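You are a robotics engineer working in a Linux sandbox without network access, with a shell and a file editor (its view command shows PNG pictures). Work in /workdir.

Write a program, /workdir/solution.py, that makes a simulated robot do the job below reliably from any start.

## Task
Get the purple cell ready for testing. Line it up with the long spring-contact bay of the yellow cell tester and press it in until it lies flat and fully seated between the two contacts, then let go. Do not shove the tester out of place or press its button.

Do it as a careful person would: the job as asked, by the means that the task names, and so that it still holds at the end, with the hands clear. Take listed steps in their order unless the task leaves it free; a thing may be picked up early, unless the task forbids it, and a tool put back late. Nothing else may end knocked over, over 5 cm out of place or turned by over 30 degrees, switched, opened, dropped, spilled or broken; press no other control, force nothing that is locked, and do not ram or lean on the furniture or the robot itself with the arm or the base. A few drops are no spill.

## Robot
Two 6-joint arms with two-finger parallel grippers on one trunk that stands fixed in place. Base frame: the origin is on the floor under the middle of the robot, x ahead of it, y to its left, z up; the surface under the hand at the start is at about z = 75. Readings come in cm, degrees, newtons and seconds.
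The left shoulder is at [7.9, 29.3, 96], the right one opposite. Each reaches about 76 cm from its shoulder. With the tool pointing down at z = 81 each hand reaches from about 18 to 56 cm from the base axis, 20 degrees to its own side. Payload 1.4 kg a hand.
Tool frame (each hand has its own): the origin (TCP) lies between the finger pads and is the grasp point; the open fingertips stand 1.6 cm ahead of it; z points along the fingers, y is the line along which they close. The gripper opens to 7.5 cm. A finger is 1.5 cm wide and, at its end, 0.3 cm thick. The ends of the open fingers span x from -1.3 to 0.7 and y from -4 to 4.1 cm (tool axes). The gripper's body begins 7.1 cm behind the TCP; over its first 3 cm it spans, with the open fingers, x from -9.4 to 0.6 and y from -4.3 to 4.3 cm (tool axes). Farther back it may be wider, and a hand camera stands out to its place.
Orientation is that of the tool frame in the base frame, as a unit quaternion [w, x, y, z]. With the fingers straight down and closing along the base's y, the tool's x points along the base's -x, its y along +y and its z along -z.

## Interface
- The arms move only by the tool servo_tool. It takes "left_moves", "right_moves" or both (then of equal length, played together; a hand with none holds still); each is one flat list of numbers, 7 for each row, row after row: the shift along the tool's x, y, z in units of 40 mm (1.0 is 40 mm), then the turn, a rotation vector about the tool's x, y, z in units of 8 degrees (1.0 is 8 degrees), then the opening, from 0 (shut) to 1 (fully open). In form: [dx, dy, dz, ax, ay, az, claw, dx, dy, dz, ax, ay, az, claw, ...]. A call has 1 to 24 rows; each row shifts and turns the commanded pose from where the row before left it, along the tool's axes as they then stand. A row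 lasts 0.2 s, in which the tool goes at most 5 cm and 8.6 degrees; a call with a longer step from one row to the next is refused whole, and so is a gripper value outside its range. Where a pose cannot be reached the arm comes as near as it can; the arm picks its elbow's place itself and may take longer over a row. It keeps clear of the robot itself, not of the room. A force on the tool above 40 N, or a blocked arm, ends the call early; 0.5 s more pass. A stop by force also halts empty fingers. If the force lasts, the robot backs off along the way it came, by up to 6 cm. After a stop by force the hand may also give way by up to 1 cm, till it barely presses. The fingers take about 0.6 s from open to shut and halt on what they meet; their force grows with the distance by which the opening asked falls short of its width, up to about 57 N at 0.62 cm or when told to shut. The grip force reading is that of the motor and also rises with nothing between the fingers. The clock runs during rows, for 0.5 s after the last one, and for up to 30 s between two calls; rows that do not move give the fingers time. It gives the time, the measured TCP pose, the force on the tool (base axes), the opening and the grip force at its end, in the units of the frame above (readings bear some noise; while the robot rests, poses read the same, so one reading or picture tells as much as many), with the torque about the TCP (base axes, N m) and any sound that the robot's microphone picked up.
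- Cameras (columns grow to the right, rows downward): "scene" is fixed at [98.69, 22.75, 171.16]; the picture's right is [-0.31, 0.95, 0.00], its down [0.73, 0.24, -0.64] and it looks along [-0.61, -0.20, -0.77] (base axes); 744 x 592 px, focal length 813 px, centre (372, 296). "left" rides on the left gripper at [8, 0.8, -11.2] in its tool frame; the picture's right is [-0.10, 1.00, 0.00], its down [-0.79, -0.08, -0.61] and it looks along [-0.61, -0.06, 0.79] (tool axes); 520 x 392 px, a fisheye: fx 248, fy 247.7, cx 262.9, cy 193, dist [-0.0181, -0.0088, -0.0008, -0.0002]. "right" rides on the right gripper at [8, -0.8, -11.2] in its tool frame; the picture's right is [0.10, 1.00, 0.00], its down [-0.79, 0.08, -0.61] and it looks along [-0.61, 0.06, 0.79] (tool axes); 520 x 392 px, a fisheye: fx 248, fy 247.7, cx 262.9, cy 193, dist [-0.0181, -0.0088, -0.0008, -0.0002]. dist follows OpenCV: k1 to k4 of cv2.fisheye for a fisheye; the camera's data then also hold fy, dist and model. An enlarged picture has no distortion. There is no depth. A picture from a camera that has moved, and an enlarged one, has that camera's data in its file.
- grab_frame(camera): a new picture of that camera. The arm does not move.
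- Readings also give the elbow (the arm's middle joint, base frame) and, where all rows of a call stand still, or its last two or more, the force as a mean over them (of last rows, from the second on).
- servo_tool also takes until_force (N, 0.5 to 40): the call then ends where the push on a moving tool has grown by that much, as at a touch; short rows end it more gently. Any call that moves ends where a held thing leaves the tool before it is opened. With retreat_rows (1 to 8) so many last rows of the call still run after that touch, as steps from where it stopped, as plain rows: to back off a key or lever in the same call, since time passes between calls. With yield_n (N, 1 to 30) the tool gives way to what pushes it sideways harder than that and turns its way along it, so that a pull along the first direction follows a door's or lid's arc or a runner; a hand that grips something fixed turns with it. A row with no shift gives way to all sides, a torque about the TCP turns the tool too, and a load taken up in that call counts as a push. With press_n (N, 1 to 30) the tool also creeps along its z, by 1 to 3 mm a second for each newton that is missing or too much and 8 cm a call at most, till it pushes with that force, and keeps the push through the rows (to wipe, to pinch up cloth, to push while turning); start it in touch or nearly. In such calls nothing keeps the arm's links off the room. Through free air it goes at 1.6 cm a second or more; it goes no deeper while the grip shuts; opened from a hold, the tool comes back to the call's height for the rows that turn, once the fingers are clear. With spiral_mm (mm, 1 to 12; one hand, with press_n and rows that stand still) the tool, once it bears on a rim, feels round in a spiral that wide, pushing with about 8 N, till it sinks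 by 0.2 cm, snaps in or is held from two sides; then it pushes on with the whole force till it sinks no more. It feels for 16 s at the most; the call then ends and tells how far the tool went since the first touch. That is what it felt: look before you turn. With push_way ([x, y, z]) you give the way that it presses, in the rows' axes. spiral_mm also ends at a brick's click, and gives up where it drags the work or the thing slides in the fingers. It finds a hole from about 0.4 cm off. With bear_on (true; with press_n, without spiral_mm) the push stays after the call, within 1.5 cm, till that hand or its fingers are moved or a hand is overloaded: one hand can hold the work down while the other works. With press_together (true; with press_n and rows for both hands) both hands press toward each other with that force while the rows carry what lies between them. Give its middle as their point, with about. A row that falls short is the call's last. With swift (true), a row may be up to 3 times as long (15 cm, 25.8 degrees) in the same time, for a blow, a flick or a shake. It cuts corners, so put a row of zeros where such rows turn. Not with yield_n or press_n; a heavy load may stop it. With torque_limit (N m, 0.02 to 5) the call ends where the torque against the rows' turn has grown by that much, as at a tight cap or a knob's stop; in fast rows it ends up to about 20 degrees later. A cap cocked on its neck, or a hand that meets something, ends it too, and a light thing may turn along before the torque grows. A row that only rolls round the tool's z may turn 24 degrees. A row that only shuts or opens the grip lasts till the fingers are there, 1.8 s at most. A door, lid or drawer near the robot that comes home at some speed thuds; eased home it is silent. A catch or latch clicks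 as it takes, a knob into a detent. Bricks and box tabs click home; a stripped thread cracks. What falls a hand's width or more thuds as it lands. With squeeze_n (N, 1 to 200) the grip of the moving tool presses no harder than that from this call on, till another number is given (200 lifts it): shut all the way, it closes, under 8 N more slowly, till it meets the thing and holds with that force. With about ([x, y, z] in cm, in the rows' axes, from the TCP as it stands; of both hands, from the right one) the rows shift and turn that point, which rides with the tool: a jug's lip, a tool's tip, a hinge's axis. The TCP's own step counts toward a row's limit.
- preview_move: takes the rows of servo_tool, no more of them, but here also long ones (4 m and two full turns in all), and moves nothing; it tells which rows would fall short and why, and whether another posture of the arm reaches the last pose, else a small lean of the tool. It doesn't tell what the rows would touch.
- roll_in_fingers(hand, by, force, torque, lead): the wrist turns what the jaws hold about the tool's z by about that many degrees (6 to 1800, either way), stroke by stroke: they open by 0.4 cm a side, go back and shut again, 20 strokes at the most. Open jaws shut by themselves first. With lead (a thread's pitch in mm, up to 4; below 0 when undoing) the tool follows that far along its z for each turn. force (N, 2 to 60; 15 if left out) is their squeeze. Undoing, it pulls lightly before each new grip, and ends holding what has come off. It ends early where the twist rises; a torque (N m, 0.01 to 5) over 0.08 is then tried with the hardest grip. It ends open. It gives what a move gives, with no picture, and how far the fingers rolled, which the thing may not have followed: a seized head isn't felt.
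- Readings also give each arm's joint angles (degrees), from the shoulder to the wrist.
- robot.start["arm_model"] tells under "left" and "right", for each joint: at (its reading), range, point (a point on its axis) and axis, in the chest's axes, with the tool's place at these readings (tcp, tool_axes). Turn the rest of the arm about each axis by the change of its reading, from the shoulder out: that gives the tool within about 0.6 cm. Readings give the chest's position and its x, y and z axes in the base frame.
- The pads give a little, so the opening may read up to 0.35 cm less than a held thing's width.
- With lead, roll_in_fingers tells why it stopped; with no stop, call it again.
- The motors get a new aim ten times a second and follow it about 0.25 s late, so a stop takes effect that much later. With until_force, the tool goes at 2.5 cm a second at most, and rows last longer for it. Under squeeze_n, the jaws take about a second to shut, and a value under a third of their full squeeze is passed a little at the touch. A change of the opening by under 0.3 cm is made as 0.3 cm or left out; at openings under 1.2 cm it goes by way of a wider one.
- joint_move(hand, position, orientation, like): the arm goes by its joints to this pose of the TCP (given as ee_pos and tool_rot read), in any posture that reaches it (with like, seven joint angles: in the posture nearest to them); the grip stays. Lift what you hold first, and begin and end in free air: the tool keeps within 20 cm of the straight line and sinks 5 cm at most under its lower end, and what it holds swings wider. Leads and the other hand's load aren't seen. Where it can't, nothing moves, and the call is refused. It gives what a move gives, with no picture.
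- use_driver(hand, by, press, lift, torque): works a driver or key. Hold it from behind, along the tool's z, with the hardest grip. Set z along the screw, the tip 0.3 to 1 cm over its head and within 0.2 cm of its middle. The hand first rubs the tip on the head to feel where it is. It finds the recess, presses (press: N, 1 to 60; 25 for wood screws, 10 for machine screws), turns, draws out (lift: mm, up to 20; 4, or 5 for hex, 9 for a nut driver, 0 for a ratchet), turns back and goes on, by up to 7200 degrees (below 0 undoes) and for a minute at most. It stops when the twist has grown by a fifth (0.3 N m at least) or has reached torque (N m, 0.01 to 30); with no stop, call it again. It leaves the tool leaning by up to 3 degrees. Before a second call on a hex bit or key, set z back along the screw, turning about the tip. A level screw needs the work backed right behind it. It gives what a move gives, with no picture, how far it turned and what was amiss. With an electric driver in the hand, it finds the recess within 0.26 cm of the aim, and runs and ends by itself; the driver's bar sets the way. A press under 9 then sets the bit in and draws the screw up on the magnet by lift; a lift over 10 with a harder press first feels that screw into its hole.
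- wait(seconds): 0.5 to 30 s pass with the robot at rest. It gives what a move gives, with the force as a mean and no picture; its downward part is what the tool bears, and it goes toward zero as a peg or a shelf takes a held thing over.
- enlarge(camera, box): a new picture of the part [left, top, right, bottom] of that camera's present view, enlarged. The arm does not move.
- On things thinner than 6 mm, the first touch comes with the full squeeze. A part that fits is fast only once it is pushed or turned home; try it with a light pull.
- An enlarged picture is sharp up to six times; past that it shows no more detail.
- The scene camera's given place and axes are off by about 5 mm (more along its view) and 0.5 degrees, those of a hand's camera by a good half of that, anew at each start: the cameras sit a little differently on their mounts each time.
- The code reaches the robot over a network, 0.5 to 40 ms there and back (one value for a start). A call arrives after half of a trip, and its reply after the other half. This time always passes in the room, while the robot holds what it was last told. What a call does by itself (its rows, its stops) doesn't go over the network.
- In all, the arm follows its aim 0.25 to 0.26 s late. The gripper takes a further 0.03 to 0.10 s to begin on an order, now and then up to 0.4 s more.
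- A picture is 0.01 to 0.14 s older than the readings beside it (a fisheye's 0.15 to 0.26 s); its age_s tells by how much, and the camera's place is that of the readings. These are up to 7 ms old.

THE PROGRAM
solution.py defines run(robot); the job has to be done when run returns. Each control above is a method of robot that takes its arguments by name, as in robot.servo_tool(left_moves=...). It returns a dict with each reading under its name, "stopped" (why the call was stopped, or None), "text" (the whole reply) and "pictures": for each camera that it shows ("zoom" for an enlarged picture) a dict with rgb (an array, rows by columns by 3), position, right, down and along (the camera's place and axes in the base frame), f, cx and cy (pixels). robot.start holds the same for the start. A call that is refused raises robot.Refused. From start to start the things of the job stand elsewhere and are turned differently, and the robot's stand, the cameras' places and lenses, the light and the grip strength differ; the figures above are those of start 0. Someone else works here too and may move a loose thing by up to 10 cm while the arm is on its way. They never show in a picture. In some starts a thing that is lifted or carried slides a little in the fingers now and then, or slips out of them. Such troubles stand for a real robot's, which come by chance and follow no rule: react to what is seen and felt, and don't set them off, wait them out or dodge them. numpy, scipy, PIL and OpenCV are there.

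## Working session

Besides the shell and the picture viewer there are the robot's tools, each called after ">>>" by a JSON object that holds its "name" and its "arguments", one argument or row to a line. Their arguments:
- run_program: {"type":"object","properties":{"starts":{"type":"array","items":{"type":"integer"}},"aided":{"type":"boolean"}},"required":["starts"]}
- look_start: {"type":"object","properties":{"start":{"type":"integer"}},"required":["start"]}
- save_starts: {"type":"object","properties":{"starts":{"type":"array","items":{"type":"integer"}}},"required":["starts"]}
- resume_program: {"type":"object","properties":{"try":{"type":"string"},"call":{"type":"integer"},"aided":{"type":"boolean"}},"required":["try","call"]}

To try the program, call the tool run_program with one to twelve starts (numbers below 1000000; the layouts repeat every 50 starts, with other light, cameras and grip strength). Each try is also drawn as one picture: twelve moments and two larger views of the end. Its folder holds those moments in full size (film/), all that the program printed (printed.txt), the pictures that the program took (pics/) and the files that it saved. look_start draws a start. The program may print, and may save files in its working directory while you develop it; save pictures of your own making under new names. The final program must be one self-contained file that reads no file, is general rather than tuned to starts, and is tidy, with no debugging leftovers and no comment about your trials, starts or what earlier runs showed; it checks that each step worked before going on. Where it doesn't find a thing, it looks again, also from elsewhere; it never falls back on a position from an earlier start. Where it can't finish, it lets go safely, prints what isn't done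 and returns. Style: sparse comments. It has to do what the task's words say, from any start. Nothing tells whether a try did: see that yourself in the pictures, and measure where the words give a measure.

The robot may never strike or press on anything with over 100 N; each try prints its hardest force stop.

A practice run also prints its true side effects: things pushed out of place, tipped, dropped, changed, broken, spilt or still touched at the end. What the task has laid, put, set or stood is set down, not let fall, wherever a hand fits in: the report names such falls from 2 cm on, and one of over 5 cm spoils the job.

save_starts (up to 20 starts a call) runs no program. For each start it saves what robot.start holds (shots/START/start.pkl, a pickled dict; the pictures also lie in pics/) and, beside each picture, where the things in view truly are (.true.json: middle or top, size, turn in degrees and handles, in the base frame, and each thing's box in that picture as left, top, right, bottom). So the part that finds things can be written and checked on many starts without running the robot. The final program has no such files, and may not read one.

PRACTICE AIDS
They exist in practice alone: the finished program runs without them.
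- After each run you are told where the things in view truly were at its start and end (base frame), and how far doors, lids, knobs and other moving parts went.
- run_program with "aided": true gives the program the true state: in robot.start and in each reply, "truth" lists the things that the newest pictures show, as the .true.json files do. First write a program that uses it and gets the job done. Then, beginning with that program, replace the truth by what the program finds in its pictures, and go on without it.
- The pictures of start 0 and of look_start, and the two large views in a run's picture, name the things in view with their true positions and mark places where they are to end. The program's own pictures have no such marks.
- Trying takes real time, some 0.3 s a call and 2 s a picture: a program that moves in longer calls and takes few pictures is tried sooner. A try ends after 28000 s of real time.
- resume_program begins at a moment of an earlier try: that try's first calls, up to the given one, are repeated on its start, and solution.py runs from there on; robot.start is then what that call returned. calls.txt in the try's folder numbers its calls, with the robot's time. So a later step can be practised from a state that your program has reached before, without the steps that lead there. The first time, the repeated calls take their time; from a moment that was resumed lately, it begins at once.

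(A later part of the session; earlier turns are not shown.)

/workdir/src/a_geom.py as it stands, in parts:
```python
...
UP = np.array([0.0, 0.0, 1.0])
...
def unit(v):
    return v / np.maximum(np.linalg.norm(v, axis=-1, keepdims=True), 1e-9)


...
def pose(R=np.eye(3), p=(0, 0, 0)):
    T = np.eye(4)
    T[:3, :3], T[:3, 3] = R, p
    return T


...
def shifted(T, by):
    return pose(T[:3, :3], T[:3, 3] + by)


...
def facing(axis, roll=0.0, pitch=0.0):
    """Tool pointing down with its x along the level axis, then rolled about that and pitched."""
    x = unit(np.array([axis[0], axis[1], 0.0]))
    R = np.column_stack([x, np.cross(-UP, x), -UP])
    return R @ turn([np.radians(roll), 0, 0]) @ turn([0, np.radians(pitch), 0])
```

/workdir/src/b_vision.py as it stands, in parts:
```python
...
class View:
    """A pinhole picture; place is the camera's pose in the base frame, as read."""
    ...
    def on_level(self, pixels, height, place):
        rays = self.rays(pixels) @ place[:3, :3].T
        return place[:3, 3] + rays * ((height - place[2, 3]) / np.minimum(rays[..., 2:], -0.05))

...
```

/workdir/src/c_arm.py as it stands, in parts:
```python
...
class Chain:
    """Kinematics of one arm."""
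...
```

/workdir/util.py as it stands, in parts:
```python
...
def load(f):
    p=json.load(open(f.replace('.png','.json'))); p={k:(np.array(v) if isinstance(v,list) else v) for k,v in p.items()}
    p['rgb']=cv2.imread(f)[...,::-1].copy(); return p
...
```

>>> {"name": "run_program", "arguments": {
  "starts": [4],
  "aided": true
}}

```text
start 4: the program ran to its end; ended at 267 s after 209 calls; force stops 0; side effects: none; picture: runs/012_start4/film.png
truly, at the start (base frame, cm): lithium cell middle [40.8, -5.6, 75.7], turned -57.0 degrees; tester bay top [52.4, 4.2, 76.2], turned 45.0 degrees; cell tester middle [50.6, 6.0, 76.2], turned 45.0 degrees; right pad reverse key middle [41.9, -25.7, 77.5], slid to -0.0 (shut 0.0, open 0.2); test button middle [52.0, 7.4, 76.5], slid to -0.0 (shut 0.0, open 0.2); left pad reverse key middle [46.1, -20.5, 77.5], slid to -0.0 (shut 0.0, open 0.2); lithium cell middle [43.0, -22.1, 75.9], turned -129.0 degrees; remote control lid middle [44.6, -23.4, 77.0], turned to -0.0 degrees (shut 0.0, open 125.0); left pad inner key middle [46.2, -22.4, 77.5], slid to -0.0 (shut 0.0, open 0.2); right pad inner key middle [43.8, -25.7, 77.5], slid to -0.0 (shut 0.0, open 0.2); right pad outer key middle [42.1, -27.5, 77.5], slid to -0.0 (shut 0.0, open 0.2); left pad outer key middle [48.1, -20.4, 77.5], slid to -0.0 (shut 0.0, open 0.2); right pad forward key middle [44.0, -27.5, 77.5], slid to -0.0 (shut 0.0, open 0.2); left pad forward key middle [48.2, -22.3, 77.5], slid to -0.0 (shut 0.0, open 0.2); remote control middle [44.6, -23.5, 76.0], turned -129.0 degrees; near small motor flag middle [43.0, -31.3, 75.8], turned to -0.0 degrees (shut 0.0, open 360.0)
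truly, at the end (base frame, cm): lithium cell middle [40.8, -5.6, 75.7], turned -57.0 degrees; tester bay top [52.4, 4.2, 76.2], turned 45.0 degrees; cell tester middle [50.6, 6.0, 76.2], turned 45.0 degrees; test button middle [52.0, 7.4, 76.5], slid to -0.0 (shut 0.0, open 0.2); craft stick offcut middle [65.5, 5.5, 75.1], turned -35.0 degrees; craft stick middle [61.9, -7.4, 75.1], turned -132.0 degrees; lithium cell middle [25.5, -41.8, 76.1], turned -134.0 degrees; cell tray middle [27.2, -43.5, 75.7], turned -135.0 degrees; craft stick middle [67.6, -1.7, 75.1], turned -127.0 degrees; craft stick middle [66.7, -4.6, 75.1], turned -132.0 degrees; spare motor middle [15.9, -45.6, 75.8], turned -75.0 degrees; left pad outer key middle [48.1, -20.4, 77.5], slid to -0.0 (shut 0.0, open 0.2); left pad reverse key middle [46.1, -20.5, 77.5], slid to -0.0 (shut 0.0, open 0.2); near gear motor flag middle [40.4, -32.7, 75.5], turned to 0.0 degrees (shut 0.0, open 360.0); right pad outer key middle [42.1, -27.5, 77.5], slid to -0.0 (shut 0.0, open 0.2); right pad reverse key middle [41.9, -25.7, 77.5], slid to -0.0 (shut 0.0, open 0.2)
truly, parts that move: right pad reverse key slides from 0 (shut) to 2 (open) mm: -0 at the start, -0 to -0 on the way, -0 at the end; test button slides from 0 (shut) to 2 (open) mm: -0 at the start, -0 to -0 on the way, -0 at the end; left pad reverse key slides from 0 (shut) to 2 (open) mm: -0 at the start, -0 to -0 on the way, -0 at the end; remote control lid turns from 0 (shut) to 125 (open) degrees: -0 at the start, -0 to -0 on the way, -0 at the end; left pad inner key slides from 0 (shut) to 2 (open) mm: -0 at the start, -0 to -0 on the way, -0 at the end; right pad inner key slides from 0 (shut) to 2 (open) mm: -0 at the start, -0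 to -0 on the way, -0 at the end; right pad outer key slides from 0 (shut) to 2 (open) mm: -0 at the start, -0 to -0 on the way, -0 at the end; left pad outer key slides from 0 (shut) to 2 (open) mm: -0 at the start, -0 to -0 on the way, -0 at the end
```

```bash
cd /workdir && grep '##' runs/012_start4/printed.txt; grep ^slow runs/012_start4/printed.txt | head -22 | cut -c1-150
```

```text
## plain settle0 [0.09 0.12 0.15] [0.13 0.2  0.2 ]
## plain settle1 [0.03 0.04 0.11] [0.06 0.07 0.22]
## plain settle2 [0.03 0.09 0.16] [0.04 0.14 0.22]
## plain settle3 [0.02 0.11 0.24] [0.03 0.16 0.41]
## plain sink [0.07 0.11 0.23] [0.18 0.22 0.64]
## plain rise0 [0.1  0.31 1.5 ] [0.16 0.43 1.62]
## plain rise1 [0.08 0.21 0.45] [0.14 0.32 0.76]
## j2 settle0 [0.08 0.08 0.13] [0.12 0.11 0.23]
## j2 settle1 [0.06 0.05 0.18] [0.09 0.09 0.28]
## j2 settle2 [0.05 0.06 0.2 ] [0.1  0.11 0.34]
## j2 settle3 [0.06 0.03 0.15] [0.09 0.05 0.22]
## j2 sink [0.05 0.08 0.15] [0.09 0.17 0.4 ]
## j2 rise0 [0.08 0.1  0.37] [0.09 0.17 0.66]
## j2 rise1 [0.04 0.08 0.11] [0.06 0.11 0.16]
## soft settle0 [0.13 0.09 0.16] [0.17 0.14 0.26]
## soft settle1 [0.05 0.18 0.34] [0.07 0.28 0.46]
## soft settle2 [0.09 0.04 0.39] [0.15 0.05 0.47]
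## soft settle3 [0.05 0.05 0.41] [0.09 0.07 0.45]
## soft sink [0.06 0.08 0.16] [0.11 0.17 0.36]
## soft rise0 [0.06 0.18 0.49] [0.07 0.25 0.54]
## soft rise1 [0.04 0.05 0.1 ] [0.06 0.08 0.18]
## slow settle0 [0.13 0.23 0.37] [0.2  0.34 0.68]
## slow settle1 [0.07 0.12 0.42] [0.13 0.16 0.65]
## slow settle2 [0.09 0.07 0.54] [0.12 0.12 0.91]
## slow settle3 [0.02 0.04 0.54] [0.05 0.05 0.89]
## slow sink [0.08 0.11 0.15] [0.22 0.28 0.29]
## slow rise0 [0.07 0.25 0.54] [0.13 0.42 0.94]
## slow rise1 [0.11 0.09 0.13] [0.21 0.12 0.19]
slow settle0 [-0.01  0.24 -0.27] [0.73 0.12 0.09] lead [ 0.06  0.83 -0.36  0.08 -0.54 -0.56] dq [ 0.   0.2  1.1 -0.8 -0.4 -0.4]
slow settle1 [ 0.04 -0.12 -0.49] [0.16 0.23 0.08] lead [ 0.11  0.34 -0.04  0.18 -0.31 -0.54] dq [ 0.   0.4 -0.3 -0.8 -0.1  0. ]
slow settle2 [ 0.05  0.06 -0.54] [0.47 0.1  0.09] lead [ 0.22  0.47 -0.37  0.39  0.3  -0.52] dq [0.  0.  0.  0.4 0.2 0. ]
slow settle3 [ 0.05  0.05 -0.55] [0.47 0.1  0.09] lead [ 0.21  0.45 -0.36  0.4   0.29 -0.53] dq [0. 0. 0. 0. 0. 0.]
slow sink [ 0.08 -0.06  0.07] [ 0.18 -0.03 -0.05] lead [ 0.21 -0.65 -0.13  0.31  0.25 -0.38] dq [ 0.  -0.1 -0.2  0.1  0.  -0.1]
slow sink [0.02 0.07 0.11] [ 0.64 -0.11 -0.15] lead [ 0.12  0.73 -0.18  0.26  0.07 -0.34] dq [ 0.1  0.1  0.4 -0.2  0.1 -0.1]
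slow sink [-0.04  0.14 -0.12] [ 1.14  0.17 -0.22] lead [ 0.13  0.6  -0.12 -0.34 -0.07 -0.29] dq [ 0.   0.7 -0.1 -0.1 -0.2  0. ]
slow sink [-0.02  0.04 -0.03] [ 1.14  0.19 -0.07] lead [ 0.13  0.47  0.07 -0.61 -0.08  0.26] dq [ 0.   0.4 -0.2 -0.2  0.1  0.1]
slow sink [ 0.02 -0.2   0.2 ] [ 0.63  0.15 -0.07] lead [ 0.14  0.84 -0.02 -0.18 -0.01  0.25] dq [ 0.   0.2  0.1 -0.7  0.   0. ]
slow rise0 [ 0.04  0.02 -0.21] [-0.19 -0.   -0.01] lead [ 0.19 -0.93  0.13  0.12  0.01  0.24] dq [-0.1 -1.6  0.   0.7 -0.1  0. ]
slow rise1 [ 0.02  0.07 -0.19] [-0.08 -0.05 -0.  ] lead [ 0.15 -1.09  0.08  0.02 -0.06  0.22] dq [ 0.1 -0.1  0.   0.2  0.1  0. ]
slow settle0 [-0.2   0.34 -0.68] [ 1.47  0.35 -0.28] lead [-0.11  0.52  0.07 -0.64 -0.32 -0.14] dq [-0.2  1.5  0.9 -0.4 -0.5 -0.8]
slow settle1 [-0.01 -0.06 -0.65] [ 0.54 -0.02 -0.22] lead [-0.07  0.62  0.04 -0.51  0.35  0.44] dq [ 0.   0.1  0.  -1.1  0.1  0.2]
slow settle2 [-0.03 -0.04 -0.91] [ 0.51 -0.03  0.26] lead [-0.16  0.66 -0.65  0.23  0.14  0.35] dq [ 0.1  0.1  0.5 -0.6  0.1  0.4]
slow settle3 [-0.02 -0.04 -0.89] [ 0.51 -0.03  0.26] lead [-0.14  0.65 -0.59  0.18  0.14  0.37] dq [-0.1  0.   0.  -0.1  0.   0. ]
slow sink [ 0.01 -0.11 -0.25] [0.29 0.03 0.13] lead [-0.17 -1.2  -0.02  0.21 -0.16 -0.36] dq [ 0.  -0.2 -0.3  0.4 -0.1 -0.1]
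slow sink [-0.   -0.02  0.29] [0.45 0.12 0.23] lead [-0.15 -1.04  0.18 -0.01 -0.16 -0.44] dq [ 0.  -0.2  0.   0.3  0.   0. ]
slow sink [-0.07  0.14  0.01] [ 1.26  0.2  -0.2 ] lead [-0.17  0.43  0.69 -0.78 -0.17 -0.25] dq [ 0.   0.8 -0.5  0.6  0.  -0.4]
slow sink [-0.05  0.02  0.12] [ 1.11  0.13 -0.19] lead [-0.2   0.79  0.59 -0.86 -0.2  -0.28] dq [ 0.   0.2  0.2 -0.6  0.   0. ]
slow sink [ 0.04 -0.03  0.04] [ 0.97  0.07 -0.18] lead [-0.12  1.13 -0.08 -0.23  0.31 -0.22] dq [ 0.   0.4  0.3 -0.8  0.   0. ]
slow rise0 [ 0.01  0.2  -0.41] [ 0.83 -0.21  0.03] lead [-0.15 -1.15  0.24 -0.33 -0.    0.28] dq [ 0.  -1.5  0.3  0.9  0.2  0.1]
slow rise1 [ 0.03  0.12 -0.15] [ 0.5  -0.05  0.15] lead [-0.1  -1.33  0.38 -0.64 -0.19  0.13] dq [-0.1 -0.3  0.   0.  -0.1  0.2]
```

```bash
cd /workdir && cat > t4.py <<'EOF'
import pickle,json,time
exec(open('src/a_geom.py').read()+open('src/b_vision.py').read()+open('src/c_arm.py').read())
np.set_printoptions(precision=1,suppress=True,linewidth=200)
def solve(ch,T):
    out=T[:3,3]-ch.points[0]
    q=ch.home.copy(); q[1:5]=np.radians([45,70,60,90])
    for j6 in(-1,1):
        q[5]=j6; r=ch.solve(T,q)
        if r is not None: return r
def ok(ch,T,h):
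    out=unit((T[:3,3]-ch.points[0])*[1,1,0])
    for d in(1.2*out-UP*.5,1.0*out+h*UP):
        q=solve(ch,shifted(T,d))
        if q is None or min((q-ch.limits[:,0]).min(),(ch.limits[:,1]-q).min())<np.radians(2): return None
    return q
tilts=sorted([(r,p) for r in range(-20,21,5) for p in range(-40,41,5)],key=lambda t:np.hypot(t[0]*1.3,t[1]))
for s in range(0,40):
    d=pickle.load(open(f'shots/{s}/start.pkl','rb')); th=json.load(open(f'shots/{s}/pics/000_scene.true.json'))['things']
    c=[t for t in th if t['name']=='lithium cell' and t['centre'][2]<75.8][0]; bay=[t for t in th if t['name']=='tester bay'][0]['top']
    a=np.radians(c['yaw']); ax=np.array([np.cos(a),np.sin(a),0]); res=[]
    t0=time.time()
    for h in('left','right'):
        ch=Chain(d,h)
        for r,p in tilts:
            f=[(sg,q) for sg in(1,-1) for R in[facing(sg*ax,r,p)] for q in[ok(ch,pose(R,c['centre']-R@[-.3,0,1]),5)] if q is not None]
            if f: res.append((h,r,p,f[0][0],np.degrees(f[0][1]).round().astype(int).tolist())); break
    print(s,c['centre'][:2],c['yaw'],bay[:2],round(np.hypot(c['centre'][0]-6,c['centre'][1]-30)),res,round(time.time()-t0,1))
p=pickle.load(open('shots/0/start.pkl','rb'))['pictures']['scene']; v=View(p)
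print(v.on_level(np.array([[455.,340],[640,592],[150,165],[465,315]]),75,v.place))
EOF
python t4.py
```

```text
0 [40.3, -1.7] 11.0 [48.9, 7.7] 47 [('left', 0, 0, -1, [39, 61, 49, 70, 90, 50]), ('right', 0, 0, -1, [37, 58, 56, 66, 90, 26])] 0.0
1 [44.5, -8.1] 131.0 [59.5, 4.2] 54 [('left', 0, -15, 1, [45, 78, 16, 71, 89, -4]), ('right', 0, 0, 1, [25, 50, 71, 59, 90, 74])] 0.6
2 [40.0, -6.3] -102.0 [55.9, 7.7] 50 [('left', 0, -5, -1, [49, 69, 34, 74, 86, -53]), ('right', 0, 0, 1, [38, 48, 74, 58, 90, -40])] 0.1
3 [34.0, -10.4] -132.0 [48.9, 0.6] 49 [('left', 0, 0, 1, [51, 58, 55, 67, 90, 99]), ('right', 0, 0, 1, [36, 35, 97, 48, 90, -12])] 0.0
4 [40.8, -5.6] -57.0 [52.4, 4.2] 50 [('left', -5, -5, -1, [48, 72, 28, 75, 94, -10]), ('right', 0, 0, 1, [40, 44, 81, 55, 90, -83])] 0.2
5 [31.4, -11.7] 64.0 [45.3, 4.2] 49 [('left', 0, 0, 1, [62, 71, 30, 79, 90, -54]), ('right', 0, 0, -1, [39, 29, 107, 44, 90, -25])] 0.0
6 [39.2, -7.6] 148.0 [52.4, 4.2] 50 [('left', 5, -5, 1, [46, 73, 25, 76, 86, 15]), ('right', 0, 0, 1, [29, 42, 85, 53, 90, 61])] 0.2
7 [41.3, -5.1] 136.0 [52.4, 4.2] 50 [('left', 0, -10, 1, [45, 62, 47, 61, 90, 1]), ('right', 0, 0, 1, [30, 47, 76, 57, 90, 74])] 0.3
8 [41.7, -9.3] 62.0 [55.9, 0.6] 53 [('left', 0, 5, -1, [42, 72, 29, 78, 85, 104]), ('right', 0, 0, -1, [33, 49, 73, 58, 90, -29])] 0.1
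9 [41.3, -8.6] 38.0 [48.9, 0.6] 52 [('left', -5, 0, 1, [52, 64, 44, 67, 90, -90]), ('right', 0, 0, -1, [32, 50, 71, 60, 90, -6])] 0.1
10 [36.5, -2.7] -56.0 [45.3, 4.2] 45 [('left', 0, 0, -1, [48, 60, 52, 68, 90, -8]), ('right', 0, 0, 1, [47, 42, 86, 53, 90, -77])] 0.0
11 [29.5, -13.2] 103.0 [45.3, 4.2] 49 [('left', 0, -5, 1, [62, 70, 32, 73, 89, -15]), ('right', 0, 0, 1, [28, 15, 127, 38, 90, 105])] 0.0
12 [32.5, -6.2] 99.0 [48.9, 7.7] 45 [('left', 0, 0, 1, [56, 59, 54, 67, 90, -25]), ('right', 0, 0, -1, [47, 34, 98, 48, 90, -52])] 0.0
13 [43.4, -0.7] 129.0 [55.9, 7.7] 48 [('left', 0, -5, 1, [40, 66, 40, 69, 89, -11]), ('right', 0, 0, 1, [33, 56, 58, 65, 90, 84])] 0.0
14 [31.2, -9.0] -147.0 [45.3, 4.2] 46 [('left', 0, 0, 1, [52, 53, 65, 62, 90, 85]), ('right', 0, 0, 1, [39, 32, 102, 46, 90, 6])] 0.0
15 [41.0, -0.7] -50.0 [48.9, 7.7] 47 [('left', 0, 0, -1, [42, 67, 37, 75, 90, -8]), ('right', 0, 0, 1, [45, 51, 68, 60, 90, -85])] 0.0
16 [31.4, -8.3] -37.0 [45.3, 4.2] 46 [('left', 0, 0, -1, [55, 64, 44, 72, 90, 18]), ('right', 0, 0, 1, [47, 25, 114, 42, 90, -96])] 0.0
17 [48.6, -9.1] 96.0 [59.5, 4.2] 58 [('left', -10, -20, 1, [43, 73, 27, 58, 84, -41]), ('right', 0, 0, 1, [21, 52, 67, 61, 90, 105])] 1.3
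18 [40.2, -5.1] -160.0 [52.4, 4.2] 49 [('left', 0, 0, 1, [42, 69, 35, 76, 90, 62]), ('right', 0, 0, 1, [35, 52, 66, 61, 90, 15])] 0.0
19 [37.1, -5.9] -52.0 [52.4, 11.3] 47 [('left', 0, 0, -1, [49, 76, 21, 84, 90, -3]), ('right', 0, 0, 1, [44, 37, 93, 50, 90, -84])] 0.0
20 [34.9, -11.8] -159.0 [52.4, 4.2] 51 [('left', 0, 0, -1, [60, 65, 43, 73, 90, -99]), ('right', 0, 0, 1, [31, 35, 98, 48, 90, 10])] 0.0
21 [46.0, 1.2] -72.0 [55.9, 7.7] 49 [('left', 0, -5, -1, [37, 69, 34, 73, 87, -35]), ('right', 0, 0, -1, [34, 62, 47, 71, 90, 106])] 0.1
22 [43.2, 1.8] -165.0 [52.4, 11.2] 47 [('left', 0, 0, 1, [33, 62, 48, 70, 90, 48]), ('right', 0, -5, 1, [39, 68, 36, 72, 92, 24])] 0.1
23 [43.8, -13.6] -124.0 [59.5, 4.2] 58 [('left', 15, 0, 1, [46, 67, 40, 58, 93, 102]), ('right', 0, 0, 1, [26, 48, 73, 58, 90, -30])] 0.8
24 [47.1, -3.1] 11.0 [55.9, 7.7] 53 [('left', 5, -10, -1, [37, 69, 33, 67, 94, 48]), ('right', 0, -5, -1, [32, 69, 33, 73, 92, 21])] 0.4
25 [32.0, -8.3] -154.0 [48.9, 7.7] 46 [('left', 0, 0, 1, [51, 54, 62, 63, 90, 77]), ('right', 0, 0, 1, [38, 34, 99, 47, 90, 12])] 0.0
26 [38.3, -5.6] 28.0 [52.4, 4.2] 48 [('left', 0, 0, 1, [53, 55, 61, 64, 90, -100]), ('right', 0, 0, -1, [36, 48, 74, 58, 90, 8])] 0.0
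27 [41.6, -14.8] 146.0 [55.9, 0.6] 57 [('left', 10, -20, 1, [49, 74, 26, 59, 86, 18]), ('right', 0, 0, 1, [18, 40, 88, 52, 90, 52])] 1.3
28 [41.3, -3.4] 133.0 [52.4, 4.2] 49 [('left', 0, -5, 1, [44, 67, 38, 70, 90, -3]), ('right', 0, 0, 1, [32, 49, 73, 58, 90, 79])] 0.0
29 [36.0, -8.8] -61.0 [52.4, 4.2] 49 [('left', 0, -5, -1, [53, 69, 33, 73, 89, -8]), ('right', 0, 0, 1, [41, 33, 100, 47, 90, -78])] 0.0
30 [39.1, -6.7] -19.0 [52.4, 4.2] 49 [('left', 0, -5, -1, [47, 70, 31, 74, 92, 28]), ('right', 0, 0, -1, [31, 44, 80, 55, 90, 50])] 0.1
31 [43.4, -11.6] 33.0 [59.5, 4.2] 56 [('left', -10, 0, 1, [52, 71, 32, 68, 89, -95]), ('right', 0, 0, -1, [27, 51, 69, 60, 90, -6])] 0.4
32 [40.1, -5.6] -99.0 [52.4, 4.2] 49 [('left', 0, -5, -1, [48, 67, 38, 72, 86, -50]), ('right', 0, 0, 1, [39, 49, 73, 59, 90, -42])] 0.1
33 [38.2, -5.7] -87.0 [48.9, 0.6] 48 [('left', 0, 0, -1, [51, 72, 28, 80, 90, -36]), ('right', 0, 0, 1, [41, 44, 81, 55, 90, -52])] 0.0
34 [36.8, -11.4] 178.0 [52.4, 4.2] 52 [('left', 5, -5, 1, [50, 71, 30, 72, 90, 48]), ('right', 0, 0, 1, [28, 37, 93, 50, 90, 30])] 0.2
35 [41.4, -5.2] 53.0 [55.9, 7.7] 50 [('left', 0, 0, 1, [49, 68, 37, 76, 90, -78]), ('right', 0, 0, -1, [37, 55, 62, 64, 90, -16])] 0.0
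36 [43.8, -13.2] -38.0 [55.9, 0.6] 57 [('left', 0, -25, -1, [50, 68, 38, 50, 95, 11]), ('right', 0, 0, 1, [29, 37, 93, 50, 90, -113])] 1.5
37 [38.5, -6.9] -8.0 [52.4, 4.2] 49 [('left', 0, -5, -1, [47, 68, 36, 72, 93, 39]), ('right', 0, 0, -1, [32, 44, 81, 55, 90, 40])] 0.1
38 [39.8, -11.1] 22.0 [52.4, -2.9] 53 [('left', 0, 5, 1, [56, 76, 21, 82, 95, -102]), ('right', 0, 0, -1, [29, 44, 81, 55, 90, 7])] 0.1
39 [37.8, -8.3] 140.0 [52.4, 4.2] 50 [('left', 5, -5, 1, [48, 73, 27, 75, 86, 9]), ('right', 0, 0, 1, [29, 38, 92, 50, 90, 69])] 0.2
[[ 27.5  12.6  75. ]
 [ 56.6  42.4  75. ]
 [  6.9 -48.1  75. ]
 [ 22.5  12.9  75. ]]
```

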